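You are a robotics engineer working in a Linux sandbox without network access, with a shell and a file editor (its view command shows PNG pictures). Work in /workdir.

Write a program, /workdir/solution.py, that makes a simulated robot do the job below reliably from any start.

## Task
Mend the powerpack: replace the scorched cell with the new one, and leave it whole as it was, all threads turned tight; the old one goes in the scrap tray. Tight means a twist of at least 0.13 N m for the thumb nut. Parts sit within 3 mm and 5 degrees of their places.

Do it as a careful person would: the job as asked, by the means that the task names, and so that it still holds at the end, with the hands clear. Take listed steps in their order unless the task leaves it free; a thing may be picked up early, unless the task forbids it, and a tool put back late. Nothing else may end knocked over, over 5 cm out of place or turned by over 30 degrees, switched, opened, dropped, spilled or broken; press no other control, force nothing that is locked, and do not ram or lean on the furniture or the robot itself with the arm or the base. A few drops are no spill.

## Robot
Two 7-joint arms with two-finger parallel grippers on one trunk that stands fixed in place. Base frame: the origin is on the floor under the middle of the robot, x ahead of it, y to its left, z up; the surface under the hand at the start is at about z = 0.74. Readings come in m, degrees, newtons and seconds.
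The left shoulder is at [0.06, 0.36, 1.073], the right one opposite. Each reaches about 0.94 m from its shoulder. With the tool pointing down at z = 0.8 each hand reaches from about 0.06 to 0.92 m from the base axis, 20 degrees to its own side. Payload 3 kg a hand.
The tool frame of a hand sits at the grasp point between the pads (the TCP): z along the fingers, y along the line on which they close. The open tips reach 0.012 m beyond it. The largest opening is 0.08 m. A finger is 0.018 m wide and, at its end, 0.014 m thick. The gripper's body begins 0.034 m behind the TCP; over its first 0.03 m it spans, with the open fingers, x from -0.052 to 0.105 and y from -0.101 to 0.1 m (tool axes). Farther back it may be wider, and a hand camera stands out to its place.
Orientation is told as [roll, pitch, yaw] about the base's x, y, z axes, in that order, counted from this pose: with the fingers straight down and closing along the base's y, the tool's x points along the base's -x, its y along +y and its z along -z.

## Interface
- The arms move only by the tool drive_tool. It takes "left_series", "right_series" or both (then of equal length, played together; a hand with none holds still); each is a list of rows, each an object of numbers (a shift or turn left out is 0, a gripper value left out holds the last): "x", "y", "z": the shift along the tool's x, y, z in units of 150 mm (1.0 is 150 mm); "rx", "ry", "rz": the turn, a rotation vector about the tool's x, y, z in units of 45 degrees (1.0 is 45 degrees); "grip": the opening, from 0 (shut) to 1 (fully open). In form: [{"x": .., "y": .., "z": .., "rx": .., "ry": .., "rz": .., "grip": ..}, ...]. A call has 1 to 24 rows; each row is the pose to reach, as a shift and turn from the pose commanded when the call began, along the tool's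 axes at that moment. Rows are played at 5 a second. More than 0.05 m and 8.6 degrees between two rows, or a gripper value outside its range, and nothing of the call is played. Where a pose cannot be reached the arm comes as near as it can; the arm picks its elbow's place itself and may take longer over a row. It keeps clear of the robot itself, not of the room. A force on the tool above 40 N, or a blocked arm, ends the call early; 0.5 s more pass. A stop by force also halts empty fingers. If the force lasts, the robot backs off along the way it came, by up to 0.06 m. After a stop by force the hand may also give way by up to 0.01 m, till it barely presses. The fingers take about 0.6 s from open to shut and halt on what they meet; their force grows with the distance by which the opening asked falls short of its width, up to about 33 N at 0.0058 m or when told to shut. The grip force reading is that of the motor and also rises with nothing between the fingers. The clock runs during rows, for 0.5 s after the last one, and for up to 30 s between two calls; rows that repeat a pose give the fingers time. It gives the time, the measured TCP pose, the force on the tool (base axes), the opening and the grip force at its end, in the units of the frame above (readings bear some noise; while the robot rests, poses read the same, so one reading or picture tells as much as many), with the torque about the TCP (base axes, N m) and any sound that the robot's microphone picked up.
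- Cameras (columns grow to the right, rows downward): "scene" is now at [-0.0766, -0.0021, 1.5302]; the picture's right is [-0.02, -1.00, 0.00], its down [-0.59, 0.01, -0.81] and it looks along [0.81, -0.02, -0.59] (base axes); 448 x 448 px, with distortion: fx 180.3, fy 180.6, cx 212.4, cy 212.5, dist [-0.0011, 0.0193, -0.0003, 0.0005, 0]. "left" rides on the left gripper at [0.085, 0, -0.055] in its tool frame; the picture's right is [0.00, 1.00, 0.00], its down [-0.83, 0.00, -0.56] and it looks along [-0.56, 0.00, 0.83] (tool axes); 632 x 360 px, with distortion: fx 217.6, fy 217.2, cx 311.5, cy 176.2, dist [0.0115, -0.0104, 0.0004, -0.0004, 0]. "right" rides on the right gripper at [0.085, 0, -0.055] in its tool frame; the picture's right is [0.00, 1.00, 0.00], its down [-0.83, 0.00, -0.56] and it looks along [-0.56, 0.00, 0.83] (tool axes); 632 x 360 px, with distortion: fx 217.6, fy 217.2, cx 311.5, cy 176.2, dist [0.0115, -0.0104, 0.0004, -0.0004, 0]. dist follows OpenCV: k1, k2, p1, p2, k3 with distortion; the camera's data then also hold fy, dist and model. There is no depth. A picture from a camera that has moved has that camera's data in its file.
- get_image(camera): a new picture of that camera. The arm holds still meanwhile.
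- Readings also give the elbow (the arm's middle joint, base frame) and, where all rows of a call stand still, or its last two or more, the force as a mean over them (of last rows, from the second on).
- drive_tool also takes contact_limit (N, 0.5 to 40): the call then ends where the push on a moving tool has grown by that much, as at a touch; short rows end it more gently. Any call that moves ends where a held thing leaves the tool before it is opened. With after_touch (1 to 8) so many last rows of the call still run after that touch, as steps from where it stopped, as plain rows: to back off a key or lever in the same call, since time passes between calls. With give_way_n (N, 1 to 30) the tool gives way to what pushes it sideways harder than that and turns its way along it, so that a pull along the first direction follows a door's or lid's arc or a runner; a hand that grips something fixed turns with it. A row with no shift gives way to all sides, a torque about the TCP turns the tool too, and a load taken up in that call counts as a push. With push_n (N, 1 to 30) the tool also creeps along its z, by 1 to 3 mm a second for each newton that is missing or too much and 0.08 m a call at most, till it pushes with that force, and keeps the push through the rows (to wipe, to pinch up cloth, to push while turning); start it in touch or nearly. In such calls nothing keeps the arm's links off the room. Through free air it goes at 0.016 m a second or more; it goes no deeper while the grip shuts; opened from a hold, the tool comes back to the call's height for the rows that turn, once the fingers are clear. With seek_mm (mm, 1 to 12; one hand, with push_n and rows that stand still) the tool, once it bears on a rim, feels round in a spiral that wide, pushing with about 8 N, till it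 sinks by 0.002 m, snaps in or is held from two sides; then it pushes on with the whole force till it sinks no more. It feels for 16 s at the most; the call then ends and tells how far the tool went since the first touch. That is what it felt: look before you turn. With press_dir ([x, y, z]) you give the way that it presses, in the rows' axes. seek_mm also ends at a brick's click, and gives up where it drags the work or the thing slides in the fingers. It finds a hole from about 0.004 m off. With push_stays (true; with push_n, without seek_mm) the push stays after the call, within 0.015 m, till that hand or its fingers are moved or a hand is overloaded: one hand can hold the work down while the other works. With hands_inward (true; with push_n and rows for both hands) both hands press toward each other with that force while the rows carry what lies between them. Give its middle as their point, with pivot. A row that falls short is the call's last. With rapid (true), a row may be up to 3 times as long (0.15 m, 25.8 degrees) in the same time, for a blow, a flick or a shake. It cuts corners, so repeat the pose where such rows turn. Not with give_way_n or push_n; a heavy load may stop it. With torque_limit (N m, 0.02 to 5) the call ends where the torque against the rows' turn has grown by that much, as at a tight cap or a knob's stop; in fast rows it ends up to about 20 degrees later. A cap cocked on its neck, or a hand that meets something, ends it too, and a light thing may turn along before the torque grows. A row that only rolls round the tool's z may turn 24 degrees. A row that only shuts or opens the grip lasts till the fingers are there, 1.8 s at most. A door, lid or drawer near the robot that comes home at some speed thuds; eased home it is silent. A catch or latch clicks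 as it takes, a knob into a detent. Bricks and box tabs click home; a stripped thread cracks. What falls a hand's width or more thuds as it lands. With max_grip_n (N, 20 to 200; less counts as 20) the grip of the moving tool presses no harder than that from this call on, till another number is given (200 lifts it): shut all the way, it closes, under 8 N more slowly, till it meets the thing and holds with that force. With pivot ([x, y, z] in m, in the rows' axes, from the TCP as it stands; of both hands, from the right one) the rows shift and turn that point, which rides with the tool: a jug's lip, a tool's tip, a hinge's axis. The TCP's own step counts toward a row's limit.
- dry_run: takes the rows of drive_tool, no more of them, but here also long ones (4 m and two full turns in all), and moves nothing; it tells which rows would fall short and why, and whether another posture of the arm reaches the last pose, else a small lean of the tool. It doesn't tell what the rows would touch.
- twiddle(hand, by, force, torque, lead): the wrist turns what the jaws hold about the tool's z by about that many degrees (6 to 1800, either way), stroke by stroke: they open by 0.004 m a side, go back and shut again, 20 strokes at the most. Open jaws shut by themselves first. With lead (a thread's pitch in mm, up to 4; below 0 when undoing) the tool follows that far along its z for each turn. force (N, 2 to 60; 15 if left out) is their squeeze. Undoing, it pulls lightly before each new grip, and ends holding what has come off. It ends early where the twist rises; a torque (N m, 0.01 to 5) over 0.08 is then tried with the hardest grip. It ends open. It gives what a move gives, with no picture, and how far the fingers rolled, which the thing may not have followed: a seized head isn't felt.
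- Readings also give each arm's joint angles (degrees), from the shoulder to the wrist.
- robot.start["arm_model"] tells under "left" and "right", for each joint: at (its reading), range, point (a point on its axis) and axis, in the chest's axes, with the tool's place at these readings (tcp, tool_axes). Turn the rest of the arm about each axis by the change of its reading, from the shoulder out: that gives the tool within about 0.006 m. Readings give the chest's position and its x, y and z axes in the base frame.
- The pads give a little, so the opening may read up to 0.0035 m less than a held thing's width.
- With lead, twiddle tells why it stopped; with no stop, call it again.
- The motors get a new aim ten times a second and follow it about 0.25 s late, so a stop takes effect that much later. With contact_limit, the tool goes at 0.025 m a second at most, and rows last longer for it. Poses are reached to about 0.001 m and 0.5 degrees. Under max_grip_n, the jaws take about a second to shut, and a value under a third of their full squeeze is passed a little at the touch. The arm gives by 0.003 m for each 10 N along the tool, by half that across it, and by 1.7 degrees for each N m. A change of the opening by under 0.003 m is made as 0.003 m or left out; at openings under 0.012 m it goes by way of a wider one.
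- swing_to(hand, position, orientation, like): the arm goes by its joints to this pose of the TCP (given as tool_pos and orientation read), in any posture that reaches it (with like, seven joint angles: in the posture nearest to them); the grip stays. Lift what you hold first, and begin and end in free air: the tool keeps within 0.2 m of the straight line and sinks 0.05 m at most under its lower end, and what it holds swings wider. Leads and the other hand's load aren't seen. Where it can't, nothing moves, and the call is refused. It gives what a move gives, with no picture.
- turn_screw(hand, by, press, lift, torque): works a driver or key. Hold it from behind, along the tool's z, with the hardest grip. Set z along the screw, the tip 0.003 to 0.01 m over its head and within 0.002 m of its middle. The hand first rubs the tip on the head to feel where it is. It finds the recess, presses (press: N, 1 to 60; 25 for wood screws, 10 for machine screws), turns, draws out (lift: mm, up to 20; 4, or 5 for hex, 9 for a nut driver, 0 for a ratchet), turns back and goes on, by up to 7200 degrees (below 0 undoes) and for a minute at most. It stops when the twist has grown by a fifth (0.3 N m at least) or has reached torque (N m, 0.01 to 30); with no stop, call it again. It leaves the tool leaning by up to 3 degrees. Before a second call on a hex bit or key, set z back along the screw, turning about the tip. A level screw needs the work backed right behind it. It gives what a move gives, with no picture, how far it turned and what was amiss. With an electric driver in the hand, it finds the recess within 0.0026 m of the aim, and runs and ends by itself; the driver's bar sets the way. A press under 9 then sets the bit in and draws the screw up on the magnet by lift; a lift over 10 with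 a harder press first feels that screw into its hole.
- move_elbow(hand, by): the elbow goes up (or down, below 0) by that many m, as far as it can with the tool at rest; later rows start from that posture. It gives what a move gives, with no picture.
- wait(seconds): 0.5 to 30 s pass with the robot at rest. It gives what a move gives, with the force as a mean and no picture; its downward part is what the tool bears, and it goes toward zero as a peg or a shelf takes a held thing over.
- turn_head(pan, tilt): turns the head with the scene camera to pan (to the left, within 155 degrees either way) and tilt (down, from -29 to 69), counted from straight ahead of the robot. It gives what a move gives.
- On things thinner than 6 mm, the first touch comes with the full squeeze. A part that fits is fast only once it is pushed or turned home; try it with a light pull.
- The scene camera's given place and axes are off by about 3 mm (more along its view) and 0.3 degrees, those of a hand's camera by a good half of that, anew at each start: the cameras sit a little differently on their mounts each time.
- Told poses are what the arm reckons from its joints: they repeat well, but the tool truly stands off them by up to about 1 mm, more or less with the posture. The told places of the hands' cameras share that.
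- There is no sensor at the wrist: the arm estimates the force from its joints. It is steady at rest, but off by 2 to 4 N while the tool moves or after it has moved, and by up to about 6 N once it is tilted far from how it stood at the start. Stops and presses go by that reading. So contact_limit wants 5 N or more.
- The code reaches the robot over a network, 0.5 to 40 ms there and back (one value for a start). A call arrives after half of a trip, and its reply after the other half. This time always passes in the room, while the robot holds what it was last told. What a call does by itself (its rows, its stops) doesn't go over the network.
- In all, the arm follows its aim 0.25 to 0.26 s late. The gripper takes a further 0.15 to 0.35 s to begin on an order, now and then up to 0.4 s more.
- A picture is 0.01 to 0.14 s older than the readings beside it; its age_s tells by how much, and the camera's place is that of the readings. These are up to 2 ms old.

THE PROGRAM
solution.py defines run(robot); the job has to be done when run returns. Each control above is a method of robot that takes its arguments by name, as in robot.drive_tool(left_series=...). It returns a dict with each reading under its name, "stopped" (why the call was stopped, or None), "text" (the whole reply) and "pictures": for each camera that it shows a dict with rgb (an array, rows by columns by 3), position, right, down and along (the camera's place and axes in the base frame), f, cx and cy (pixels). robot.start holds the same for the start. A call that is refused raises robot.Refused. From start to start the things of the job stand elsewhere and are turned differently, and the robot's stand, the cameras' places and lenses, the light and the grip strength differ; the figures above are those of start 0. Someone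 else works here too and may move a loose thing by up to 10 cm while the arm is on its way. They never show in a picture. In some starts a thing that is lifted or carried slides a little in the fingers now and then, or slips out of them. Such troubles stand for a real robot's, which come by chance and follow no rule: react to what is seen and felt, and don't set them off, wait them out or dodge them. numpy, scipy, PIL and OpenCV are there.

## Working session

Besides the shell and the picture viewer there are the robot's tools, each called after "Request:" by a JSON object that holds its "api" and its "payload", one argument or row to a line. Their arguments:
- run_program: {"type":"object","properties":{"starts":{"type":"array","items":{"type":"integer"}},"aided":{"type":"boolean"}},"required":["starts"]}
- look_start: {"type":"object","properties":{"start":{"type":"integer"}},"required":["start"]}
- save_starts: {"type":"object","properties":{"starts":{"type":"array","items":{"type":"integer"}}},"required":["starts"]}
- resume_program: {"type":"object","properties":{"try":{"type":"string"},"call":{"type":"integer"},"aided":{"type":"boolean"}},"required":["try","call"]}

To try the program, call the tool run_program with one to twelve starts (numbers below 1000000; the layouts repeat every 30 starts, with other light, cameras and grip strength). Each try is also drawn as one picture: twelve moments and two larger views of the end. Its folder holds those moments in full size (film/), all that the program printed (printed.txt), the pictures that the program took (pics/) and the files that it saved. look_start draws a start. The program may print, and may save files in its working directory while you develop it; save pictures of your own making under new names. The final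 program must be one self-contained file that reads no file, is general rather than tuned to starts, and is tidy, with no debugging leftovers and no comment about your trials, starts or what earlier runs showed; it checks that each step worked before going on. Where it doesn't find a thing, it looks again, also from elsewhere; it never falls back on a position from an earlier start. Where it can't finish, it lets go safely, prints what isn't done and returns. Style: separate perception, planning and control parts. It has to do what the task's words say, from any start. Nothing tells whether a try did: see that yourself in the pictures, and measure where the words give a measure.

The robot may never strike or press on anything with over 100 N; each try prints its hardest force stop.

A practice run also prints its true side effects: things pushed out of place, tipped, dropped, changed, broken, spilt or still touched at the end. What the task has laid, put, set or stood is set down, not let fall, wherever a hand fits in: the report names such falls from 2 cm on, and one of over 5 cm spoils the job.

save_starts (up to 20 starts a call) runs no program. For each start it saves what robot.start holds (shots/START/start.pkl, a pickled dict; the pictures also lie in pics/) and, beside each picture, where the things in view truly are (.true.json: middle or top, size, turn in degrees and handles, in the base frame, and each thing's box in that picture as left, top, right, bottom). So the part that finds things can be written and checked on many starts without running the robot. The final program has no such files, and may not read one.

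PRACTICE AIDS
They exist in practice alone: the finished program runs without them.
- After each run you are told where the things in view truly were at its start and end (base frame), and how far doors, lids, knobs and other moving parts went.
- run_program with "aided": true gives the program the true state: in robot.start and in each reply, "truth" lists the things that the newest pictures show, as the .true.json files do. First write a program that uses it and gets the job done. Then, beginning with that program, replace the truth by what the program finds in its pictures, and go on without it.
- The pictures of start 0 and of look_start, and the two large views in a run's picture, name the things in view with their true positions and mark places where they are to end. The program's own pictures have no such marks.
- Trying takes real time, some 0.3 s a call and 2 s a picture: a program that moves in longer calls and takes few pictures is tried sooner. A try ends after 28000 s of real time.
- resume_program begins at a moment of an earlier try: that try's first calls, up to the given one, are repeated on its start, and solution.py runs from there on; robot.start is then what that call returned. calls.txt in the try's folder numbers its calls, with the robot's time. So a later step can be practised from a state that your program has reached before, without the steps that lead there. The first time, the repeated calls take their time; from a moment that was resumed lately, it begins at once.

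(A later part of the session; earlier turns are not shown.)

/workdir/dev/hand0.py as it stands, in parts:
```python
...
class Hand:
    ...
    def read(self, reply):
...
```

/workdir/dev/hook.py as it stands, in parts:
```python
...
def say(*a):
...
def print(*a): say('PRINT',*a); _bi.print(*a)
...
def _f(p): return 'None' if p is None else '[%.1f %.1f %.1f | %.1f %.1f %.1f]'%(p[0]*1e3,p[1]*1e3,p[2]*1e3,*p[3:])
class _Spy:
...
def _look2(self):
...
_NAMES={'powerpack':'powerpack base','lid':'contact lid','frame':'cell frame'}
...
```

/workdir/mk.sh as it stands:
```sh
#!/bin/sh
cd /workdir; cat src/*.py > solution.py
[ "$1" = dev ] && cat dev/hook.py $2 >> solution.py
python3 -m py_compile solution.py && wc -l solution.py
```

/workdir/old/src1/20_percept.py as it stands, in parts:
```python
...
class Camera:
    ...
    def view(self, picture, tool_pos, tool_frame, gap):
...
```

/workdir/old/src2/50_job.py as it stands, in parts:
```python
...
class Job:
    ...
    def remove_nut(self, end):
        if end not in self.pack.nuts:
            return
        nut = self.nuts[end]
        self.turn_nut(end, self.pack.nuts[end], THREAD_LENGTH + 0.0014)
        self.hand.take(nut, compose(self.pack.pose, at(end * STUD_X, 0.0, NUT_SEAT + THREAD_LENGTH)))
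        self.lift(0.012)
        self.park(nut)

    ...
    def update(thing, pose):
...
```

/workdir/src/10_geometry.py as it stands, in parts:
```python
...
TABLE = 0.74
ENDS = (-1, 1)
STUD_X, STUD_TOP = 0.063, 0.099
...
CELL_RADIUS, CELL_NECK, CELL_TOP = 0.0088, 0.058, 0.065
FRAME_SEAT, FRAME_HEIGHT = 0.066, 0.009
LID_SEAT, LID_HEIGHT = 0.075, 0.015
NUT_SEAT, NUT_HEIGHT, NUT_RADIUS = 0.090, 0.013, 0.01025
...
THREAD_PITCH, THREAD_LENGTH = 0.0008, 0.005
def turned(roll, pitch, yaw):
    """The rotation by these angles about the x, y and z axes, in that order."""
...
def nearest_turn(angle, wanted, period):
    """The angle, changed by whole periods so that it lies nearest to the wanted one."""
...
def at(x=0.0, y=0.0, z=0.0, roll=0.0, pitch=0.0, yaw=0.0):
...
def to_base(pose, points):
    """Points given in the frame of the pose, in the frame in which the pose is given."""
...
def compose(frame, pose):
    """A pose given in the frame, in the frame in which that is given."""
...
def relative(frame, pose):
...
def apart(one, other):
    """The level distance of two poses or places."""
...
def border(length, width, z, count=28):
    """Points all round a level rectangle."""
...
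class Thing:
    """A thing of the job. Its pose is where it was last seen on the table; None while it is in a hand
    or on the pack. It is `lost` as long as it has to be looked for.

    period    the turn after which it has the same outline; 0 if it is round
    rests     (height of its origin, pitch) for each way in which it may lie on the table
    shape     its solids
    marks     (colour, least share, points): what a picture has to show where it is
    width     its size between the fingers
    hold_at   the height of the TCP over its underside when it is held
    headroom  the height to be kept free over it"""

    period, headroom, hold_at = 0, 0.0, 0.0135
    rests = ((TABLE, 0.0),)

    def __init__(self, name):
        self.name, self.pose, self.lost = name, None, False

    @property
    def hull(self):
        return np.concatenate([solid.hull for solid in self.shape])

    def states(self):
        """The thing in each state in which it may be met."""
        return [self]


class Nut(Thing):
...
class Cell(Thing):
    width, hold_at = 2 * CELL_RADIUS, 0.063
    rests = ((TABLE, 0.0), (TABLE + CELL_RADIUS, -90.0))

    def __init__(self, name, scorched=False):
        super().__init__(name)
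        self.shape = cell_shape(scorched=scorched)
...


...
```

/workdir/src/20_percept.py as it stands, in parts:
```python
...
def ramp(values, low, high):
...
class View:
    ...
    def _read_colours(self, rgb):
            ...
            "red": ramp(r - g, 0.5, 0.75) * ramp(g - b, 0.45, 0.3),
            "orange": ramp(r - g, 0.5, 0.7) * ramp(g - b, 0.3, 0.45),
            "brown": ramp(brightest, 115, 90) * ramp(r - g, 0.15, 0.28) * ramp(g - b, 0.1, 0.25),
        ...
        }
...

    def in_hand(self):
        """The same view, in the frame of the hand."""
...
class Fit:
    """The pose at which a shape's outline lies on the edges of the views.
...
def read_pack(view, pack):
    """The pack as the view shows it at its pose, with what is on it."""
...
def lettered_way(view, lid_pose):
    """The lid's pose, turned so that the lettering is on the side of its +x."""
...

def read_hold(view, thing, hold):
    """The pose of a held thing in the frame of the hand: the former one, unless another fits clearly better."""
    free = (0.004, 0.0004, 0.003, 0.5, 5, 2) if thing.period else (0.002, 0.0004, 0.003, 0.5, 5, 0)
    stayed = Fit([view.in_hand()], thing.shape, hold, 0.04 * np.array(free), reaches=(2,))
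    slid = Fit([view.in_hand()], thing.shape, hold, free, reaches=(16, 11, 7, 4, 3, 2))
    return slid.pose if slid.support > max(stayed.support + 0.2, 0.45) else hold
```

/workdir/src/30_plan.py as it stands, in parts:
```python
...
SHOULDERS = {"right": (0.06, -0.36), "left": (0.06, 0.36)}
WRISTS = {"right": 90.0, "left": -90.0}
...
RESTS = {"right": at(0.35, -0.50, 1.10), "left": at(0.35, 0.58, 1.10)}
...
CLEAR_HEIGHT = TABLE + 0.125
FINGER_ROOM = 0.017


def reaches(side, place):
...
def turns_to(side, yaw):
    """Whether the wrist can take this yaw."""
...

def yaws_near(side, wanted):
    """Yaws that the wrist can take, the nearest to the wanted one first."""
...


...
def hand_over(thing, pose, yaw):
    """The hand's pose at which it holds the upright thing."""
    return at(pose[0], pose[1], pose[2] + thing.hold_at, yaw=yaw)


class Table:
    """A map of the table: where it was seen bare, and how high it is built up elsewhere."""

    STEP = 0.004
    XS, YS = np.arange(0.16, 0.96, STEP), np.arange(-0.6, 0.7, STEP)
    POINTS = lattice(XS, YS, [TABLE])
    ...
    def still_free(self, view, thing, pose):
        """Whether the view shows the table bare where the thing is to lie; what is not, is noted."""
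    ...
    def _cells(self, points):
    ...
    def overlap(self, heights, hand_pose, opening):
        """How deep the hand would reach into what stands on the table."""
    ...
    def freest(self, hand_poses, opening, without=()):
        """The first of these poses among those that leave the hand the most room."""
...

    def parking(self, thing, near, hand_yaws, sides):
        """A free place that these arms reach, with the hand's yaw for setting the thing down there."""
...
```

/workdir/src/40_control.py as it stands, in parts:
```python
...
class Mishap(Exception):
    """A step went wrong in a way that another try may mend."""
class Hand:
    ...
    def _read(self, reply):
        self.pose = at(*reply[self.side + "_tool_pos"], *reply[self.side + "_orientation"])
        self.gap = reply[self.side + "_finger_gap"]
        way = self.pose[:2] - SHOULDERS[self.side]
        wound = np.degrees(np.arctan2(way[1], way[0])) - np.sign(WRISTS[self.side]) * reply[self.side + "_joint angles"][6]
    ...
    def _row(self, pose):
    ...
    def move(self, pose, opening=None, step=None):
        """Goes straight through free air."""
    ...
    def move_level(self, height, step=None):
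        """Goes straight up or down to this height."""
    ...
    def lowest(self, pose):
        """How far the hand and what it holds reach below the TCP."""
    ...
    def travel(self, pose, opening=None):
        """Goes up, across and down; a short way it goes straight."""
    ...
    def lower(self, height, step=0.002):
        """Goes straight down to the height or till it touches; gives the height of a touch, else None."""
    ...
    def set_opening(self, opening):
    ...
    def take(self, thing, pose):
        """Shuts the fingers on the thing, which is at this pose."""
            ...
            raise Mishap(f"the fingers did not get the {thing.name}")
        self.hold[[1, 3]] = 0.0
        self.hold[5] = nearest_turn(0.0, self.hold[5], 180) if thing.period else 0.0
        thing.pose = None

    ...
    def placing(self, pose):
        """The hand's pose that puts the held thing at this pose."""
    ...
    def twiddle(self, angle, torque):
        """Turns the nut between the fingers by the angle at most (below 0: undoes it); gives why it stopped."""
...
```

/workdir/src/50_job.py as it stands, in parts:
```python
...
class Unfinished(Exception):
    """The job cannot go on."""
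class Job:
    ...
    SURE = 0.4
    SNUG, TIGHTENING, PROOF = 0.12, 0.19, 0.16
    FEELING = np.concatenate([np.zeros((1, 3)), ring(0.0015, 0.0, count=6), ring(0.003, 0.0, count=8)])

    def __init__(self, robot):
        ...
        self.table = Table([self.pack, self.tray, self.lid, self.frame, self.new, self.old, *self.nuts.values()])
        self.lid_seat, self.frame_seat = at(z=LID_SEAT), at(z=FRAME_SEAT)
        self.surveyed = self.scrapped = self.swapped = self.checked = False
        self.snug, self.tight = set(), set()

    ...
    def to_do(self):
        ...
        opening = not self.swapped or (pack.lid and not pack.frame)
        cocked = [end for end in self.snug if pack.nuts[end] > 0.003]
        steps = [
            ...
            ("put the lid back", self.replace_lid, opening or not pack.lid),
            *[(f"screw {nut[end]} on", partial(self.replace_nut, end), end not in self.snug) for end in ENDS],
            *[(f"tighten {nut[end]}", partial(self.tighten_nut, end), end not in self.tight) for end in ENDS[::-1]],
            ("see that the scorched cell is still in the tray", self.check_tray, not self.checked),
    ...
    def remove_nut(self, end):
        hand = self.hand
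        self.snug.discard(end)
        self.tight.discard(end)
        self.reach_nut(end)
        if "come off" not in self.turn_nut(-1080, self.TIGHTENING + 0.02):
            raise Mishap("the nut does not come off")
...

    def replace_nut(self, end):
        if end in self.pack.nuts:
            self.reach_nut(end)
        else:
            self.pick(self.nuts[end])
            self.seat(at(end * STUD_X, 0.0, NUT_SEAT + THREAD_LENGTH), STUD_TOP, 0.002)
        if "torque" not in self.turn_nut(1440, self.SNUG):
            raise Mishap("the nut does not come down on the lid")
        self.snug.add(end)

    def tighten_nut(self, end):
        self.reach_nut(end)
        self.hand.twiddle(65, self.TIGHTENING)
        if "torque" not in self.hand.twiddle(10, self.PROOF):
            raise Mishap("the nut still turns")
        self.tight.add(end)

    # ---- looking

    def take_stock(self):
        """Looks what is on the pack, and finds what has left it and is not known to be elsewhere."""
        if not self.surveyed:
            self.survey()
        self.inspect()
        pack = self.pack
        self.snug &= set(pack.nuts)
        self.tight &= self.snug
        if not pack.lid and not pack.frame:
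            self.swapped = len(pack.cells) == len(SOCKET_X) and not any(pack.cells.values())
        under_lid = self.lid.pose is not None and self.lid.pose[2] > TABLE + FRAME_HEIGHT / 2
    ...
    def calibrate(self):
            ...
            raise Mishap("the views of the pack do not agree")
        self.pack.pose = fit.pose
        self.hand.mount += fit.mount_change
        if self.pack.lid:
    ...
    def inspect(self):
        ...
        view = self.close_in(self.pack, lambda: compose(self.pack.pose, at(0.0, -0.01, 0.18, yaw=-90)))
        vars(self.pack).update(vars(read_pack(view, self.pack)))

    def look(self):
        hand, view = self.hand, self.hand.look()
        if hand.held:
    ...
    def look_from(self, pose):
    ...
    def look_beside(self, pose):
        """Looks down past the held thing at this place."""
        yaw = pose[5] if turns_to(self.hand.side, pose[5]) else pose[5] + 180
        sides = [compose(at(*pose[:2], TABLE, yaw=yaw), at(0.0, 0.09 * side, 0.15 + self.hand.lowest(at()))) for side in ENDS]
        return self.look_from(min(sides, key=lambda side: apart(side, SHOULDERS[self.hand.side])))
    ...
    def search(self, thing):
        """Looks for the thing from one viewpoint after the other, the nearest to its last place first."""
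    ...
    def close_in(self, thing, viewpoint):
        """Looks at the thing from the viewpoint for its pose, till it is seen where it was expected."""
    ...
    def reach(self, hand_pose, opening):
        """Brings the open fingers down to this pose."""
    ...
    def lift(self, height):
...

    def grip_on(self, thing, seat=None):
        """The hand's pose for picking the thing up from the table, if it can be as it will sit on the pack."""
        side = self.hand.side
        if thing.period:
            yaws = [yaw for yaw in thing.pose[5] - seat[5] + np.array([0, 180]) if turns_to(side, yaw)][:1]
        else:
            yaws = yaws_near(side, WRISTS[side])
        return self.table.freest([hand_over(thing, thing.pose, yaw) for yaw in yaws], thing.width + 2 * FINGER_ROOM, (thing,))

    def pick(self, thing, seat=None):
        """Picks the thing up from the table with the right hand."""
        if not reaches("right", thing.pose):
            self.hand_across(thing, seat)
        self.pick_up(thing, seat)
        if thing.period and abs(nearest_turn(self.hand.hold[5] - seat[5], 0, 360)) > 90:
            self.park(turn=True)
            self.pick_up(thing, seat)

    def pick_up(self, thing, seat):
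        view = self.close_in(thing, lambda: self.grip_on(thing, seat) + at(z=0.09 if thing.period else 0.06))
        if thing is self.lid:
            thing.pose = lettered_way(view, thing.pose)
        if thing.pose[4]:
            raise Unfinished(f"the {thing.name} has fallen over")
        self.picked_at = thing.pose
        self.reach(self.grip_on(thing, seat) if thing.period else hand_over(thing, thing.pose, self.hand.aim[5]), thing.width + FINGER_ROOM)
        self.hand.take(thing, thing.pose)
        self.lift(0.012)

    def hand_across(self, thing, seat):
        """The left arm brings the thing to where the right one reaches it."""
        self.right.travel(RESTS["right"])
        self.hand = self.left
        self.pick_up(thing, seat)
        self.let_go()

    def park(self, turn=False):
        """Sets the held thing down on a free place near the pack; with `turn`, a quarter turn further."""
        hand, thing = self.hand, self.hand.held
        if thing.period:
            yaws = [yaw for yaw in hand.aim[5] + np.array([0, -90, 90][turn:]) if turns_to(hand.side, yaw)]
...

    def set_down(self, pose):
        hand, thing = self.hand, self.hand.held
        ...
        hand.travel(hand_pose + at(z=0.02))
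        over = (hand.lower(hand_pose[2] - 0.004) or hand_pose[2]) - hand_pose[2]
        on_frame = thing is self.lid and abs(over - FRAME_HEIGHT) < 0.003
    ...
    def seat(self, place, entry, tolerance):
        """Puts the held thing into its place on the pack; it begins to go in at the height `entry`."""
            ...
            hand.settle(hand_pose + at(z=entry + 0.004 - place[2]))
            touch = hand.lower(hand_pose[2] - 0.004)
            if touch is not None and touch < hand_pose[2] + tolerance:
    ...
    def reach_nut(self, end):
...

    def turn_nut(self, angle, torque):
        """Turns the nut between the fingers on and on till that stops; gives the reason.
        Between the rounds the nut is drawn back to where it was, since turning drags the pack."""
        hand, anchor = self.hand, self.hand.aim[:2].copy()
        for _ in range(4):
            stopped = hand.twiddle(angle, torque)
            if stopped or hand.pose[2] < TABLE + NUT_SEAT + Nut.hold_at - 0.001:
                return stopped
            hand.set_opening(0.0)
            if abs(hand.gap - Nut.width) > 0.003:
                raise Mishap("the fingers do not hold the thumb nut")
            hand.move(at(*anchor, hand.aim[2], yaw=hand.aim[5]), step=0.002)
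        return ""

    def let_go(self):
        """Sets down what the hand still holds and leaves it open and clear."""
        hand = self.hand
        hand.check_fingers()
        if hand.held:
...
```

```bash
cd /workdir && for r in 023_start1 023_start7 023_start12; do echo == $r; grep -n -B4 -A7 "left the tool\|has left the fingers" runs/$r/trace.txt | grep -v "^--" | cut -c1-230 | grep -v "touch \|hold same" ; done | head -150
```

```text
== 023_start1
178-1228.9 #556 pick_up thumb nut None
179-1233.6   #559 sight thumb nut True [448.0 -43.2 740.0 | 0.0 0.0 0.0] true [0.447, -0.043, 0.746] yaw 104.0 tilt 0
180-1240.0   #564 take 0.0195 [-0.4 0.0 -14.0 | 0.0 -0.1 0.0]
181-1241.3 #565 seat [63.0 0.0 95.0 | 0.0 0.0 0.0] 0.099 0.002
182:1243.1   #566 STOP drive_tool stopped in row 7 (right hand): the held thing left the tool; the commanded pose is now the measured one [0.4479, -0.0438, 0.9044] [-1.2, 0.4, -1.3] 0.0
183-1243.1   #566 ['heard: thud']
184:1244.2 PRINT While trying to screw the second thumb nut on: the thumb nut has left the fingers.
185-1246.9   #570 pack [566.8 -47.1 740.0 | 0.0 0.0 84.8] lid {-1: 0.3} true [0.565, -0.047, 0.79] yaw -93.0 tilt 0
186-1246.9 #570 search thumb nut
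187-1252.1   #573 sight thumb nut True [446.6 -43.6 740.0 | 0.0 0.0 0.0] true [0.447, -0.044, 0.746] yaw 105.0 tilt 0
188-1252.1 #573 replace_nut 1
189-1252.1 #573 pick_up thumb nut None
190-1256.4   #576 sight thumb nut True [447.3 -44.3 740.0 | 0.0 0.0 0.0] true [0.447, -0.044, 0.746] yaw 105.0 tilt 0
191-1261.9   #580 take 0.0195 [-0.1 0.0 -13.9 | 0.0 0.3 0.0]
192-1263.2 #581 seat [63.0 0.0 95.0 | 0.0 0.0 0.0] 0.099 0.002
193:1267.3   #583 STOP drive_tool stopped in row 9 (right hand): the held thing left the tool; the commanded pose is now the measured one [0.4776, -0.0383, 0.9042] [-1.4, -0.4, 0.8] 0.0
194:1268.4 PRINT While trying to screw the second thumb nut on: the thumb nut has left the fingers.
195-1272.7   #587 pack [566.9 -47.1 740.0 | 0.0 0.0 84.9] lid {-1: 0.1} true [0.565, -0.047, 0.79] yaw -93.0 tilt 0
196-1272.7 #587 search thumb nut
197-1277.4   #590 sight thumb nut True [472.5 -39.8 740.0 | 0.0 0.0 0.0] true [0.472, -0.04, 0.746] yaw 152.0 tilt 0
198-1277.4 #590 replace_nut 1
199-1277.4 #590 pick_up thumb nut None
200-1281.2   #593 sight thumb nut True [472.6 -40.7 740.0 | 0.0 0.0 0.0] true [0.472, -0.04, 0.746] yaw 152.0 tilt 0
201-1288.5   #599 take 0.0198 [-0.7 0.0 -13.0 | 0.0 -0.1 0.0]
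233-1378.8 PRINT While trying to screw the second thumb nut on: the thumb nut does not go into its place.
234-1383.0 #700 set_down [448.0 -44.0 740.0 | 0.0 0.0 0.0]
235:1384.4   #701 STOP drive_tool stopped in row 5 (right hand): the held thing left the tool; the commanded pose is now the measured one [0.4499, -0.0434, 0.9023] [-2.3, -0.7, -0.4] 0.0
236-1384.4   #701 ['heard: thud']
237:1385.6 PRINT While trying to see how the work stands: the thumb nut has left the fingers.
238-1388.1   #705 pack [566.3 -46.9 740.0 | 0.0 0.0 84.3] lid {-1: 0.2} true [0.565, -0.046, 0.79] yaw -94.0 tilt 0
239-1388.1 #705 search thumb nut
240-1392.8   #708 sight thumb nut True [447.9 -65.7 740.0 | 0.0 0.0 0.0] true [0.448, -0.066, 0.746] yaw 135.0 tilt 0
241-1392.8 #708 replace_nut 1
242-1392.8 #708 pick_up thumb nut None
243-1397.0   #711 sight thumb nut True [448.1 -66.2 740.0 | 0.0 0.0 0.0] true [0.448, -0.066, 0.746] yaw 135.0 tilt 0
244-1404.5   #717 take 0.0195 [0.7 0.0 -13.5 | 0.0 -0.1 0.0]
== 023_start7
22- 501.6   #90 sight thumb nut True [444.2 -0.4 740.0 | 0.0 0.0 0.0] true [0.444, 0.0, 0.746] yaw -123.0 tilt 0
23- 505.8   #94 pack [611.3 5.6 740.0 | 0.0 0.0 91.0] lid {} true [0.611, 0.006, 0.79] yaw -89.0 tilt 0
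24- 505.8 #94 remove_lid
25- 515.5   #99 take 0.0436 [0.7 0.0 -13.5 | 0.0 -0.0 0.0]
26: 517.2   #100 STOP drive_tool stopped in row 7 (right hand): the held thing left the tool; the commanded pose is now the measured one [0.6114, 0.0054, 0.8645] [0.5, 1.3, 0.0] 0.0
27: 518.5 PRINT While trying to take the lid off: the lid has left the fingers.
28- 523.8   #105 pack [611.4 5.9 740.0 | 0.0 0.0 90.8] lid {} true [0.611, 0.006, 0.79] yaw -89.0 tilt 0
29- 523.8 #105 remove_lid
30- 533.3   #110 take 0.0436 [0.1 0.0 -13.0 | 0.0 0.1 0.0]
31- 539.9 #114 set_down [460.0 76.0 740.0 | 0.0 0.0 0.9]
34- 552.6   #124 sight lid True [460.7 77.0 740.0 | 0.0 0.0 1.1] true [0.461, 0.077, 0.747] yaw -179.0 tilt 0
92- 793.0 #284 pick_up lid [0.0 0.0 75.0 | 0.0 -0.0 0.0]
93- 796.8   #287 sight lid True [458.9 76.0 740.0 | 0.0 0.0 1.1] true [0.461, 0.077, 0.747] yaw -179.0 tilt 0
94- 802.7   #291 take 0.0436 [0.3 0.0 -13.2 | 0.0 0.1 0.0]
95- 804.0 #292 seat [0.0 0.0 75.0 | 0.0 -0.0 0.0] 0.099 0.003
96: 805.7   #293 STOP drive_tool stopped in row 7 (right hand): the held thing left the tool; the commanded pose is now the measured one [0.459, 0.0762, 0.9041] [-0.4, 1.5, 0.7] 0.0275
97: 807.2 PRINT While trying to put the lid back: the lid has left the fingers.
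98- 810.0   #297 pack [611.0 5.1 740.0 | 0.0 0.0 91.1] frame {} true [0.611, 0.006, 0.79] yaw -89.0 tilt 0
99- 810.0 #297 search lid
100- 818.4   #301 sight lid True [461.7 77.4 740.0 | 0.0 0.0 0.8] true [0.462, 0.077, 0.747] yaw -179.0 tilt 0
101- 818.4 #301 replace_lid
102- 818.4 #301 pick_up lid [0.0 0.0 75.0 | 0.0 -0.0 0.0]
103- 828.4   #305 sight lid True [459.6 77.2 740.0 | 0.0 0.0 0.8] true [0.462, 0.077, 0.747] yaw -179.0 tilt 0
104- 834.8   #310 take 0.0436 [-0.1 0.0 -14.2 | 0.0 0.3 0.0]
238-1435.7 PRINT While trying to screw the second thumb nut on: the thumb nut does not go into its place.
239-1439.9 #731 set_down [492.0 8.0 740.0 | 0.0 0.0 0.0]
240:1441.4   #732 STOP drive_tool stopped in row 5 (right hand): the held thing left the tool; the commanded pose is now the measured one [0.4943, 0.0071, 0.9024] [0.2, 0.4, -0.2] 0.0
241-1441.4   #732 ['heard: thud']
242:1442.7 PRINT While trying to see how the work stands: the thumb nut has left the fingers.
243-1445.2   #736 sight powerpack False [608.4 5.8 740.0 | 0.0 0.0 86.9] true [0.608, 0.004, 0.79] yaw -91.0 tilt 0
244-1445.2 #736 search powerpack
245-1458.2   #742 pack [609.0 4.4 740.0 | 0.0 0.0 87.2] lid {-1: -0.1} true [0.608, 0.004, 0.79] yaw -91.0 tilt 0
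246-1458.2 #742 search thumb nut
247-1467.2   #746 sight thumb nut True [490.5 -18.4 740.0 | 0.0 0.0 0.0] true [0.49, -0.019, 0.746] yaw -15.0 tilt 0
248-1467.2 #746 replace_nut 1
249-1467.2 #746 pick_up thumb nut None
290-1603.8 #880 pick_up thumb nut None
291-1608.2   #883 sight thumb nut True [489.4 -0.6 740.0 | 0.0 0.0 0.0] true [0.49, 0.0, 0.746] yaw -45.0 tilt 0
292-1613.7   #887 take 0.0196 [-0.3 0.0 -13.8 | 0.0 -0.0 0.0]
293-1615.0 #888 seat [63.0 0.0 95.0 | 0.0 0.0 0.0] 0.099 0.002
294:1618.5   #890 STOP drive_tool stopped in row 5 (right hand): the held thing left the tool; the commanded pose is now the measured one [0.5069, 0.0057, 0.9039] [0.2, 0.7, 0.7] 0.0
295-1618.5   #890 ['heard: thud']
296:1619.6 PRINT While trying to screw the second thumb nut on: the thumb nut has left the fingers.
297-1623.2   #894 pack [609.0 5.1 740.0 | 0.0 0.0 86.9] lid {-1: -0.4} true [0.608, 0.005, 0.79] yaw -91.0 tilt 0
298-1623.2 #894 search thumb nut
299-1631.9   #898 sight thumb nut True [502.1 6.0 740.0 | 0.0 0.0 0.0] true [0.502, 0.006, 0.746] yaw -20.0 tilt 0
300-1631.9 #898 replace_nut 1
301-1631.9 #898 pick_up thumb nut None
302-1640.1   #902 sight thumb nut True [501.1 5.5 740.0 | 0.0 0.0 0.0] true [0.502, 0.006, 0.746] yaw -20.0 tilt 0
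303-1645.6   #906 take 0.0198 [-0.3 0.0 -13.1 | 0.0 -0.2 0.0]
== 023_start12
```

```bash
cd /workdir && rm -rf old/src3 && cp -r src old/src3 && python3 - <<'E'
import re
def sub(f,a,b):
    s=open(f).read(); assert s.count(a)==1,(f,a,s.count(a)); open(f,'w').write(s.replace(a,b))
P='src/20_percept.py'; C='src/40_control.py'; J='src/50_job.py'
sub(P,'"orange": ramp(r - g, 0.5, 0.7) * ramp(g - b, 0.3, 0.45)','"orange": ramp(r - g, 0.44, 0.56) * ramp(g - b, 0.24, 0.34)')
s=open(P).read(); i=s.index('def read_hold')
s=s[:i]+'''def read_hold(view, thing, hold):
    """The pose of a held thing in the frame of the hand: the former one, unless it has clearly slid."""
    firm = (0.0003, 0.0005, 0.0002, 0, 0, 0)
    free = (0.004, 0.0005, 0.003, 0.5, 5, 2) if thing.period else (0.0003, 0.0005, 0.004, 0, 0, 0)
    stayed = Fit([view.in_hand()], thing.shape, hold, firm, reaches=(2,))
    slid = Fit([view.in_hand()], thing.shape, hold, free, reaches=(16, 11, 7, 4, 3, 2))
    moved = np.abs(to_base(slid.pose, thing.hull) - to_base(hold, thing.hull)).max()
    return slid.pose if moved > 0.0015 and slid.support > max(stayed.support + 0.15, 0.45) else hold


'''
open(P,'w').write(s)
sub(C,'''        self.gap = reply[self.side + "_finger_gap"]
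''','''        self.gap, self.rolled = reply[self.side + "_finger_gap"], reply.get("fingers rolled", 0.0)
''')
sub(J,'''        self.snug, self.tight = set(), set()''','''        self.screwed, self.tight = set(), set()''')
sub(J,'''for end in self.snug if pack''','''for end in self.screwed if pack''')
sub(J,'''end not in self.snug) for end in ENDS],''','''end not in self.screwed) for end in ENDS],''')
sub(J,'''end not in self.tight) for end in ENDS[::-1]],''','''end not in self.tight) for end in ENDS],''')
sub(J,'''        self.snug.discard(end)
        self.tight.discard(end)
        self.reach_nut(end)
        if "come off" not in self.turn_nut(-1080, self.TIGHTENING + 0.02):''','''        self.screwed.discard(end)
        self.tight.clear()
        self.reach_nut(end)
        if "come off" not in self.turn_nut(-self.ALL_THE_WAY, self.TIGHTENING + 0.02):''')
s=open(J).read(); i=s.index('    def replace_nut'); j=s.index('    # ---- looking')
s=s[:i]+'''    def replace_nut(self, end):
        """The lid rocks on the cells, so the first nut stays just short of it till the second is on."""
        if end in self.pack.nuts:
            self.reach_nut(end)
        else:
            self.pick(self.nuts[end])
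            self.seat(at(end * STUD_X, 0.0, NUT_SEAT + THREAD_LENGTH), STUD_TOP, 0.002)
            self.hand.move_level(TABLE + NUT_SEAT + THREAD_LENGTH + Nut.hold_at)
        if -end in self.screwed:
            self.snug_nut()
        else:
            rise = min(self.pack.nuts.get(end, THREAD_LENGTH), THREAD_LENGTH)
            self.turn_nut(360 * max(rise - self.SLACK, 0.0) / THREAD_PITCH, self.SNUG)
        self.screwed.add(end)

    def snug_nut(self):
        if "torque" not in self.turn_nut(self.ALL_THE_WAY, self.SNUG):
            raise Mishap("the nut does not come down on the lid")

    def tighten_nut(self, end):
        self.reach_nut(end)
        if not self.tight:
            self.snug_nut()
        self.hand.twiddle(65, self.TIGHTENING)
        if "torque" not in self.hand.twiddle(10, self.PROOF):
            raise Mishap("the nut still turns")
        self.tight.add(end)

'''+s[j:]
i=s.index('    def turn_nut'); j=s.index('    def let_go')
s=s[:i]+'''    def turn_nut(self, angle, torque):
        """Turns the nut between the fingers by the angle at most; gives the reason if that stopped.
        Between the rounds the nut is drawn back to where it was, since turning drags the pack."""
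        hand, anchor = self.hand, self.hand.aim[:2].copy()
        for _ in range(5):
            if abs(angle) < 45 or hand.pose[2] < TABLE + NUT_SEAT + Nut.hold_at - 0.001:
                break
            stopped = hand.twiddle(float(np.clip(angle, -1080, 1080)), torque)
            if stopped:
                return stopped
            angle -= hand.rolled
            hand.set_opening(0.0)
            if abs(hand.gap - Nut.width) > 0.003:
                raise Mishap("the fingers do not hold the thumb nut")
            hand.move(at(*anchor, hand.aim[2], yaw=hand.aim[5]), step=0.002)
        return ""

'''+s[j:]
open(J,'w').write(s)
sub(J,'''    SNUG, TIGHTENING, PROOF = 0.12, 0.19, 0.16
''','''    SNUG, TIGHTENING, PROOF = 0.12, 0.19, 0.16
    ALL_THE_WAY, SLACK = 3600, 0.0006
''')
sub(J,'''        self.snug &= set(pack.nuts)
        self.tight &= self.snug''','''        self.screwed &= set(pack.nuts)
        self.tight &= self.screwed''')
sub(J,'''        sides = [compose(at(*pose[:2], TABLE, yaw=yaw), at(0.0, 0.09 * side, 0.15 + self.hand.lowest(at()))) for side in ENDS]''',
'''        aside = 0.13 if self.hand.held.period else 0.09
        sides = [compose(at(*pose[:2], TABLE, yaw=yaw), at(0.0, aside * side, 0.15 + self.hand.lowest(at()))) for side in ENDS]''')
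sub(J,"over = (hand.lower(hand_pose[2] - 0.004) or hand_pose[2]) - hand_pose[2]","over = (hand.lower(hand_pose[2] - 0.006) or hand_pose[2]) - hand_pose[2]")
sub(J,"touch = hand.lower(hand_pose[2] - 0.004)","touch = hand.lower(hand_pose[2] - 0.007)")
E
cat > dev/x_nuts.py <<'E'
_init=Job.__init__
def _init2(self,robot):
    _init(self,robot); self.swapped=self.scrapped=True
Job.__init__=_init2
E
./mk.sh dev dev/x_nuts.py; grep -n "^24[0-2]\|^23[6-9]" runs/023_start3/calls.txt | cut -c1-150; python3 - <<'E'
import pickle
s=pickle.load(open('/workdir/shots/0/start.pkl','rb'))
for side in ('right','left'):
    m=s['arm_model'][side]
    print(side,m if not isinstance(m,dict) else {k:(v if k!='joints' else [(j['at'],j['range']) for j in v]) for k,v in m.items()})
E
```

```text
1390 solution.py
236:236 722.1 s drive_tool
237:237 722.1 s get_image
238:238 723.4 s drive_tool
239:239 724.9 s drive_tool
240:240 725.0 s get_image
241:241 727.5 s drive_tool
242:242 728.8 s drive_tool
right {'at': [3.01, 2.09, -0.34, 118.86, 0.02, 59.04, 2.67], 'range': [[-164.0, 164.0], [-99.0, 99.0], [-164.0, 164.0], [6.0, 174.0], [-164.0, 164.0], [-33.0, 179.0], [-209.0, 119.0]], 'point': [[0.06, -0.36, 0.0], [0.06, -0.36, 0.0], [0.0715, -0.3594, 0.3158], [0.1539, -0.3556, 0.3128], [0.5252, -0.3382, 0.1861], [0.5252, -0.3382, 0.1861], [0.6131, -0.3341, 0.0791]], 'axis': [[0.0, 0.0, 1.0], [-0.0525, 0.9986, 0.0], [0.0364, 0.0019, 0.9993], [-0.0466, 0.9989, -0.0002], [0.8567, 0.0399, -0.5143], [-0.0465, 0.9989, 0.0], [0.0002, 0.0001, -1.0]], 'slides': [False, False, False, False, False, False, False], 'tcp': [0.6131, -0.3341, -0.0209], 'tool_axes': [[-1.0, 0.0002, -0.0002], [0.0002, 1.0, 0.0001], [0.0002, 0.0001, -1.0]]}
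left {'at': [16.67, 22.98, 3.59, 97.09, -1.64, 59.96, 20.8], 'range': [[-164.0, 164.0], [-99.0, 99.0], [-164.0, 164.0], [6.0, 174.0], [-164.0, 164.0], [-33.0, 179.0], [-209.0, 119.0]], 'point': [[0.06, 0.36, 0.0], [0.06, 0.36, 0.0], [0.1782, 0.3246, 0.2909], [0.2493, 0.2979, 0.2588], [0.5995, 0.1674, 0.1381], [0.5995, 0.1674, 0.1381], [0.6818, 0.1362, 0.0311]], 'axis': [[0.0, 0.0, -1.0], [0.2869, 0.958, 0.0], [-0.3739, 0.112, -0.9207], [0.3416, 0.9395, -0.0245], [-0.8095, 0.3074, 0.5003], [0.3552, 0.9348, 0.0003], [-0.0005, -0.0001, 1.0]], 'slides': [False, False, False, False, False, False, False], 'tcp': [0.6819, 0.1362, -0.0689], 'tool_axes': [[-1.0, 0.0001, -0.0005], [0.0001, 1.0, 0.0001], [0.0005, 0.0001, -1.0]]}
```

Request:
{"api": "resume_program", "payload": {
  "try": "023_start3",
  "call": 240,
  "aided": true
}}

```text
start 3: the program ran to its end; ended at 1287 s after 136 calls; force stops 0; side effects: none; picture: runs/024_start3/film.png
truly, at the start (base frame, m): cell frame middle [0.513, 0.055, 0.81], turned -90.0 degrees; contact lid middle [0.513, 0.055, 0.822], turned -90.0 degrees; new cell middle [0.463, 0.266, 0.773], turned 59.0 degrees; thumb nut middle [0.513, 0.118, 0.836], turned -90.0 degrees; thumb nut middle [0.513, -0.008, 0.836], turned -90.0 degrees; scrap tray top [0.468, -0.091, 0.744], turned 11.0 degrees; swab tube middle [0.42, -0.194, 0.785], turned -90.0 degrees; teal keycap middle [0.543, 0.388, 0.745], turned -83.0 degrees; scrap tray middle [0.468, -0.091, 0.752], turned 11.0 degrees; grey keycap middle [0.543, 0.34, 0.745], turned -90.0 degrees; teal keycap middle [0.596, 0.388, 0.745], turned -83.0 degrees; orange keycap middle [0.596, 0.34, 0.745], turned -97.0 degrees; orange keycap middle [0.543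, 0.292, 0.745], turned -90.0 degrees; lens fluid bottle middle [0.43, -0.247, 0.774], turned -90.0 degrees; grey keycap middle [0.596, 0.292, 0.745], turned -97.0 degrees; cleaning caddy middle [0.433, -0.272, 0.752], turned -90.0 degrees
truly, at the end (base frame, m): cell frame middle [0.509, 0.051, 0.81], turned -94.0 degrees; contact lid middle [0.509, 0.051, 0.822], turned -94.0 degrees; battery cell middle [0.511, 0.085, 0.781], turned -94.0 degrees; battery cell middle [0.51, 0.062, 0.781], turned -94.0 degrees; new cell middle [0.508, 0.04, 0.781], turned 55.0 degrees; battery cell middle [0.506, 0.017, 0.781], turned -94.0 degrees; thumb nut middle [0.513, 0.114, 0.836], turned 155.0 degrees; thumb nut middle [0.504, -0.012, 0.836], turned -140.0 degrees; scorched cell middle [0.468, -0.088, 0.777], turned -90.0 degrees; scrap tray top [0.468, -0.091, 0.744], turned 11.0 degrees; screen spray middle [0.34, -0.344, 0.795], turned -90.0 degrees; putty pot middle [0.425, -0.317, 0.769], turned -90.0 degrees; air blower middle [0.335, -0.277, 0.798], turned -90.0 degrees; keypad base middle [0.545, 0.54, 0.755], turned -90.0 degrees; lens fluid bottle middle [0.43, -0.247, 0.774], turned -90.0 degrees; red lens brush middle [0.33, -0.212, 0.788], turned -90.0 degrees
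The powerpack is mended.
```

```bash
cd /workdir; cut -c1-220 runs/$(ls runs | tail -1)/trace.txt
```

```text
 757.2   #13 pack [511.8 54.1 740.0 | 0.0 0.0 91.3] lid {} true [0.512, 0.053, 0.79] yaw -89.0 tilt 0
 776.4   mount [0.1 0.2 -0.7 | -0.2 0.0 -0.1] seat [0.0 0.0 75.0 | 0.0 -0.0 -0.0]
 778.9   #29 pack [511.1 54.3 740.0 | 0.0 0.0 91.2] lid {} true [0.512, 0.053, 0.79] yaw -89.0 tilt 0
 778.9 #29 search scorched cell
 787.7   #33 sight scorched cell True [464.5 -90.6 740.0 | 0.0 0.0 0.0] true [0.468, -0.088, 0.777] yaw -90.0 tilt 0
 787.7 #33 search thumb nut
 789.2   #35 sight thumb nut True [391.3 56.2 740.0 | 0.0 0.0 0.0] true [0.393, 0.055, 0.746] yaw -139.0 tilt 0
 789.2 #35 search thumb nut
 790.3   #37 sight thumb nut True [339.1 51.9 740.0 | 0.0 0.0 0.0] true [0.34, 0.051, 0.746] yaw -137.0 tilt 0
 790.3 #37 replace_nut -1
 790.3 #37 pick_up thumb nut None
 797.1   #40 sight thumb nut True [392.6 55.3 740.0 | 0.0 0.0 0.0] true [0.393, 0.055, 0.746] yaw -139.0 tilt 0
 803.0   #44 take 0.0201 [0.2 0.0 -13.6 | 0.0 -0.1 0.0]
 804.4 #45 seat [-63.0 0.0 95.0 | 0.0 0.0 0.0] 0.099 0.002
 811.8   #51 hold same [0.2 0.0 -13.6 | 0.0 -0.1 0.0] centre [512.2  -9.3 871.6] true [0.513, -0.01, 0.872] yaw -94.0 tilt 0
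 817.9   #56 touch 6.4 over 841.6 [512.7 -9.1 848.0 | 0.0 0.2 91.2]
 885.5   #59 twiddle 1080.0 0.12 -> 1080.0 [0.5106, -0.0129, 0.8461] [-0.7, -0.1, -89.4] None
 949.6   #62 twiddle 900.0 0.12 -> 900.0 [0.5095, -0.0143, 0.8437] [-0.5, 0.3, -89.5] None
 958.7   #69 pack [510.8 53.0 740.0 | 0.0 0.0 91.1] lid {-1: 0.5} true [0.512, 0.052, 0.79] yaw -89.0 tilt 0
 958.7 #69 replace_nut 1
 958.7 #69 pick_up thumb nut None
 964.2   #72 sight thumb nut True [340.4 51.8 740.0 | 0.0 0.0 0.0] true [0.34, 0.051, 0.746] yaw -137.0 tilt 0
 971.6   #78 take 0.0197 [0.6 0.0 -13.3 | 0.0 -0.2 0.0]
 973.0 #79 seat [63.0 0.0 95.0 | 0.0 0.0 0.0] 0.099 0.002
 979.4   #85 hold same [0.6 0.0 -13.3 | 0.0 -0.2 0.0] centre [509.5 115.7 871.4] true [0.51, 0.115, 0.871] yaw -136.0 tilt 0
 985.7   #90 touch 7.0 over 841.3 [510.1 115.7 848.3 | 0.0 0.1 91.2]
1051.9   #93 twiddle 1080.0 0.12 -> 1070.0 [0.5112, 0.1152, 0.8456] [-0.8, 0.5, -79.6] None
1114.7   #96 twiddle 1080.0 0.12 -> 900.0 [0.5127, 0.1148, 0.8432] [-0.4, 0.3, -80.0] None
1151.2   #99 twiddle 1080.0 0.12 -> 235.0 [0.5118, 0.1151, 0.8424] [0.0, 0.1, 84.3] the twist at the wrist rose to the torque asked for
1156.5   #103 pack [512.3 52.4 740.0 | 0.0 0.0 90.4] lid {-1: 0.7, 1: 0.4} true [0.513, 0.052, 0.79] yaw -89.0 tilt 0
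1156.5 #103 tighten_nut -1
1201.6   #108 twiddle 1080.0 0.12 -> 192.0 [0.512, -0.0109, 0.8435] [0.0, 0.2, 69.1] the twist at the wrist rose to the torque asked for
1216.3   #109 twiddle 65 0.19 -> 27.0 [0.5118, -0.0111, 0.8437] [0.0, 0.2, 60.8] the twist at the wrist rose to the torque asked for
1228.4   #110 twiddle 10 0.16 -> 0.0 [0.5119, -0.0112, 0.8437] [0.0, 0.2, 58.0] the twist at the wrist rose to the torque asked for
1232.8   #114 pack [511.5 51.5 740.0 | 0.0 0.0 89.3] lid {-1: 0.5, 1: 0.6} true [0.513, 0.051, 0.79] yaw -91.0 tilt 0
1232.8 #114 tighten_nut 1
1255.4   #121 twiddle 65 0.19 -> 2.0 [0.5131, 0.1153, 0.8435] [0.1, 0.2, 78.4] the twist at the wrist rose to the torque asked for
1267.5   #122 twiddle 10 0.16 -> 0.0 [0.5131, 0.1154, 0.8435] [0.0, 0.1, 77.3] the twist at the wrist rose to the torque asked for
1272.5   #126 pack [507.8 51.5 740.0 | 0.0 0.0 85.9] lid {-1: 0.5, 1: 0.5} true [0.509, 0.051, 0.79] yaw -94.0 tilt 0
1272.5 #126 check_tray
1276.1   #129 sight scorched cell True [468.9 -88.1 740.0 | 0.0 0.0 0.0] true [0.468, -0.088, 0.777] yaw -90.0 tilt 0
1277.4   #131 sight scrap tray True [468.7 -90.0 740.0 | 0.0 0.0 101.0] true [0.468, -0.091, 0.752] yaw 11.0 tilt 0
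1280.2   #134 pack [507.4 51.5 740.0 | 0.0 0.0 85.8] lid {-1: 0.4, 1: 0.7} true [0.509, 0.051, 0.79] yaw -94.0 tilt 0
1286.8 PRINT The powerpack is mended.
1286.8 end
```

```bash
cd /workdir && python3 - <<'E'
def sub(f,a,b):
    s=open(f).read(); assert s.count(a)==1,(f,a,s.count(a)); open(f,'w').write(s.replace(a,b))
def between(f,a,b,new):
    s=open(f).read(); i=s.index(a); j=s.index(b,i); open(f,'w').write(s[:i]+new+s[j:])
G='src/10_geometry.py'; P='src/20_percept.py'; L='src/30_plan.py'; C='src/40_control.py'; J='src/50_job.py'
sub(G,'''    hold_at   the height of the TCP over its underside when it is held
''','''    hold_at   the height of the TCP over its underside when it is held
    waist     the height over its underside at which it is held if it has fallen over
''')
sub(G,'''    width, hold_at = 2 * CELL_RADIUS, 0.063
''','''    width, hold_at, waist = 2 * CELL_RADIUS, 0.063, 0.05
''')
sub(L,'''FINGER_ROOM = 0.017
''','''FINGER_ROOM = 0.017
LEAN = 20.0
''')
sub(L,'''def yaws_near(side, wanted):''','''def can_take(side, pose):
    """Whether the arm can take this pose close over the table. A flat hand has to point toward the arm's shoulder."""
    wrist = to_base(pose, [0.0, 0.0, 0.2])
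    inward = apart(pose, SHOULDERS[side]) - apart(wrist, SHOULDERS[side])
    return reaches(side, pose) and reaches(side, wrist) and turns_to(side, pose[5]) and (pose[4] < LEAN or inward < -0.06)


def yaws_near(side, wanted):''')
sub(L,'''    """The hand's pose at which it holds the upright thing."""
    return at(pose[0], pose[1], pose[2] + thing.hold_at, yaw=yaw)
''','''    """The hand's pose at which it holds the upright thing."""
    return at(pose[0], pose[1], pose[2] + thing.hold_at, yaw=yaw)


def hand_along(thing, pose):
    """The hand's pose at which it holds the lying thing, leaning so that it can stand it up."""
    x, y, z = to_base(pose, [0.0, 0.0, thing.waist])
    return at(x, y, z - thing.width / 2 + 0.016, pitch=-LEAN, yaw=pose[5]) - at(*(0.006 * np.tan(np.radians(LEAN)) * turned(0, 0, pose[5])[:, 0]))
''')
between(L,'    def parking(','\n\n\n' ,'''    def parking(self, thing, near, yaws, side, placing):
        """A free place for the upright thing that this arm and the right one reach; `placing` gives the hand's pose for it."""
        heights = self.heights((thing,))
        room = self.STEP * ndimage.distance_transform_edt(self.bare & (heights == 0))
        points = self.POINTS[(room.ravel() > self.MARGIN + thing.width / 2) & (self.POINTS[:, 0] > 0.33)][::3]
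        points = points[reaches("right", points) & reaches(side, points)]
        outline = border(*np.ptp(thing.hull[:, :2], axis=0), 0.0) if thing.period else thing.hull
        for point in points[np.argsort(apart(points, near))]:
            for pose in (at(*point, yaw=yaw) for yaw in yaws):
                if (room[tuple(self._cells(to_base(pose, outline)).T)].min() > self.MARGIN and can_take(side, placing(pose))
                        and self.overlap(heights, placing(pose), thing.width + 2 * FINGER_ROOM) < 0.002):
                    return pose
        return None''')
sub(C,'''        self.hold[[1, 3]] = 0.0
        self.hold[5] = nearest_turn(0.0, self.hold[5], 180) if thing.period else 0.0
''','''        self.hold[[1, 3]] = 0.0
        self.hold[5] = nearest_turn(0.0, self.hold[5], 180) if thing.period else 0.0
''')
between(J,'    def grip_on(','    def set_down(','''    def grip_on(self, thing, seat=None):
        """The hand's pose for picking the thing up from the table, if it can be as it will sit on the pack."""
        side = self.hand.side
        if thing.pose[4]:
            return hand_along(thing, thing.pose)
        if thing.period:
            yaws = [yaw for yaw in thing.pose[5] - seat[5] + np.array([0, 180]) if turns_to(side, yaw)][:1]
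        else:
            yaws = yaws_near(side, WRISTS[side])
        return self.table.freest([hand_over(thing, thing.pose, yaw) for yaw in yaws], thing.width + 2 * FINGER_ROOM, (thing,))

    def pick(self, thing, seat=None):
        """Picks the thing up with the right hand. Before that it is stood up, brought within reach
        by the left hand, or turned round, as far as that is needed."""
        for _ in range(4):
            if not can_take("right", self.grip_on(thing, seat)):
                self.right.travel(RESTS["right"])
                self.hand = self.left
            self.pick_up(thing, seat)
            wrong_way = thing.period and abs(nearest_turn(self.hand.hold[5] - seat[5], 0, 360)) > 90
            if self.hand is self.right and abs(self.hand.hold[4]) < LEAN and not wrong_way:
                return
            self.park(turn=wrong_way)
            self.let_go()
        raise Mishap(f"the {thing.name} does not come to lie as it is needed")

    def pick_up(self, thing, seat):
        hand = self.hand

        def viewpoint():
            grip = self.grip_on(thing, seat)
            if not can_take(hand.side, grip):
                raise Mishap(f"the {hand.side} hand cannot get at the {thing.name}")
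            return at(*grip[:3], yaw=grip[5]) + at(z=0.09 if thing.period else 0.06)

        view = self.close_in(thing, viewpoint)
        if thing is self.lid:
            thing.pose = lettered_way(view, thing.pose)
        self.picked_at = thing.pose
        upright = not thing.period and not thing.pose[4]
        self.reach(hand_over(thing, thing.pose, hand.aim[5]) if upright else self.grip_on(thing, seat), thing.width + FINGER_ROOM)
        hand.take(thing, thing.pose)
        self.lift(0.012)

    def park(self, turn=False):
        """Sets the held thing down upright on a free place near the pack; with `turn`, a quarter turn further."""
        hand, thing = self.hand, self.hand.held
        if thing.period:
            yaws = hand.aim[5] + hand.hold[5] + np.array([0, -90, 90][turn:])
        else:
            yaws = (90, 45, 0, -45, 135, -90)
        for _ in range(4):
            place = self.table.parking(thing, self.pack.pose - at(x=0.12), yaws, hand.side, hand.placing)
            if place is None:
                break
            if self.table.still_free(self.look_beside(place), thing, place):
                self.set_down(place)
                return self.close_in(thing, lambda: hand_over(thing, thing.pose, hand.aim[5]) + at(z=0.09))
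        raise Unfinished(f"there is no free place for the {thing.name}")

''')
between(J,'    def tighten_nut(','    # ---- looking','''    def tighten_nut(self, end):
        """Tightening one nut also draws the other tight, so the last one is tried before it is turned."""
        self.reach_nut(end)
        if not self.tight:
            self.snug_nut(end)
            self.hand.twiddle(65, self.TIGHTENING)
        for _ in range(3):
            if "torque" in self.hand.twiddle(10, self.PROOF):
                self.tight.add(end)
                return
            self.hand.twiddle(20, self.TIGHTENING)
        raise Mishap("the nut still turns")

''')
s=open(J).read()
s=s.replace('self.snug_nut()','self.snug_nut(end)').replace('def snug_nut(self):','def snug_nut(self, end):').replace('self.turn_nut(','self.turn_nut(end, ')
open(J,'w').write(s)
between(J,'    def turn_nut(','    def let_go(','''    def turn_nut(self, end, angle, torque):
        """Turns the nut between the fingers by the angle at most; gives the reason if that stopped.
        After each round the nut is drawn back to where it was at first, since turning drags the pack."""
        hand, stopped = self.hand, ""
        anchor = to_base(self.home, [end * STUD_X, 0.0, 0.0])
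        for _ in range(5):
            if stopped or abs(angle) < 45 or hand.pose[2] < TABLE + NUT_SEAT + Nut.hold_at - 0.003:
                break
            stopped = hand.twiddle(float(np.clip(angle, -1080, 1080)), torque)
            angle -= hand.rolled
            if "come off" not in stopped and 0.0015 < apart(hand.pose, anchor) < 0.015:
                hand.set_opening(0.0)
                if abs(hand.gap - Nut.width) > 0.003:
                    raise Mishap("the fingers do not hold the thumb nut")
                hand.move(at(*anchor[:2], hand.aim[2], yaw=hand.aim[5]), step=0.002)
        return stopped

''')
sub(J,'''        self.pack.pose = fit.pose
''','''        self.pack.pose = self.home = fit.pose
''')
sub(J,'''        vars(self.pack).update(vars(read_pack(view, self.pack)))
''','''        vars(self.pack).update(vars(read_pack(view, self.pack)))
        if self.home is None or np.abs(relative(self.home, self.pack.pose) / [0.01, 0.01, 1, 1, 1, 8]).max() > 1:
            self.home = self.pack.pose
''')
sub(J,'''        self.lid_seat, self.frame_seat = at(z=LID_SEAT), at(z=FRAME_SEAT)
''','''        self.home, self.lid_seat, self.frame_seat = None, at(z=LID_SEAT), at(z=FRAME_SEAT)
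''')
E
cat > dev/x_cell.py <<'E'
def drop(job, rng, thing):
    """carry as in the job and open the fingers on the way"""
    hand=job.hand; hand.rise(0.15+TABLE+hand.lowest(hand.aim))
    place=job.table.parking(thing, job.pack.pose-at(x=0.12,y=-0.1*rng.rand()), [hand.aim[5]+hand.hold[5]], hand.side, hand.placing)
    d=rng.rand()*360; w=turned(0,0,d)[:,0]; spin=rng.choice([0,0,1,-1])*rng.rand()*7
    a=hand.aim.copy(); a[:2]=place[:2]-w[:2]*0.1
    if not turns_to('right',a[5]+spin*7): spin=-spin
    hand.move(a); rows=[]
    for k in range(1,8):
        rows.append(dict(hand._row(hand.aim+at(*(w*0.025*k),yaw=spin*k)),grip=0.0 if k<2 else 0.6))
    r=hand.robot.drive_tool(right_series=rows); hand._read(r); hand.aim=hand.pose.copy()
    say('DROP at',_f(place),'dir %.0f spin %.1f'%(d,spin),r['stopped'])
    thing.pose,thing.lost=at(*place[:3]),True; hand.held=hand.hold=None
    job.look_from(at(place[0]+0.02,place[1],1.0,yaw=90))
    say('LANDED',[(t['centre'],t['tilt'],t['yaw']) for t in _look2.spy.truth if t['name']==_NAMES.get(thing.name,thing.name)])
def run(robot):
    job=Job(_Spy(robot)); rng=np.random.RandomState(int(abs(robot.start['right_tool_pos'][0])*1e4))
    try:
        job.take_stock()
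        for k in range(3):
            try:
                job.pick(job.new)
                if k==2: job.park(); break
                drop(job,rng,job.new); job.search(job.new)
            except Mishap as m:
                print('mishap',m); job.let_go(); job.take_stock()
    except Unfinished as u: print('unfinished',u)
E
./mk.sh dev dev/x_cell.py
```

```text
1442 solution.py
```

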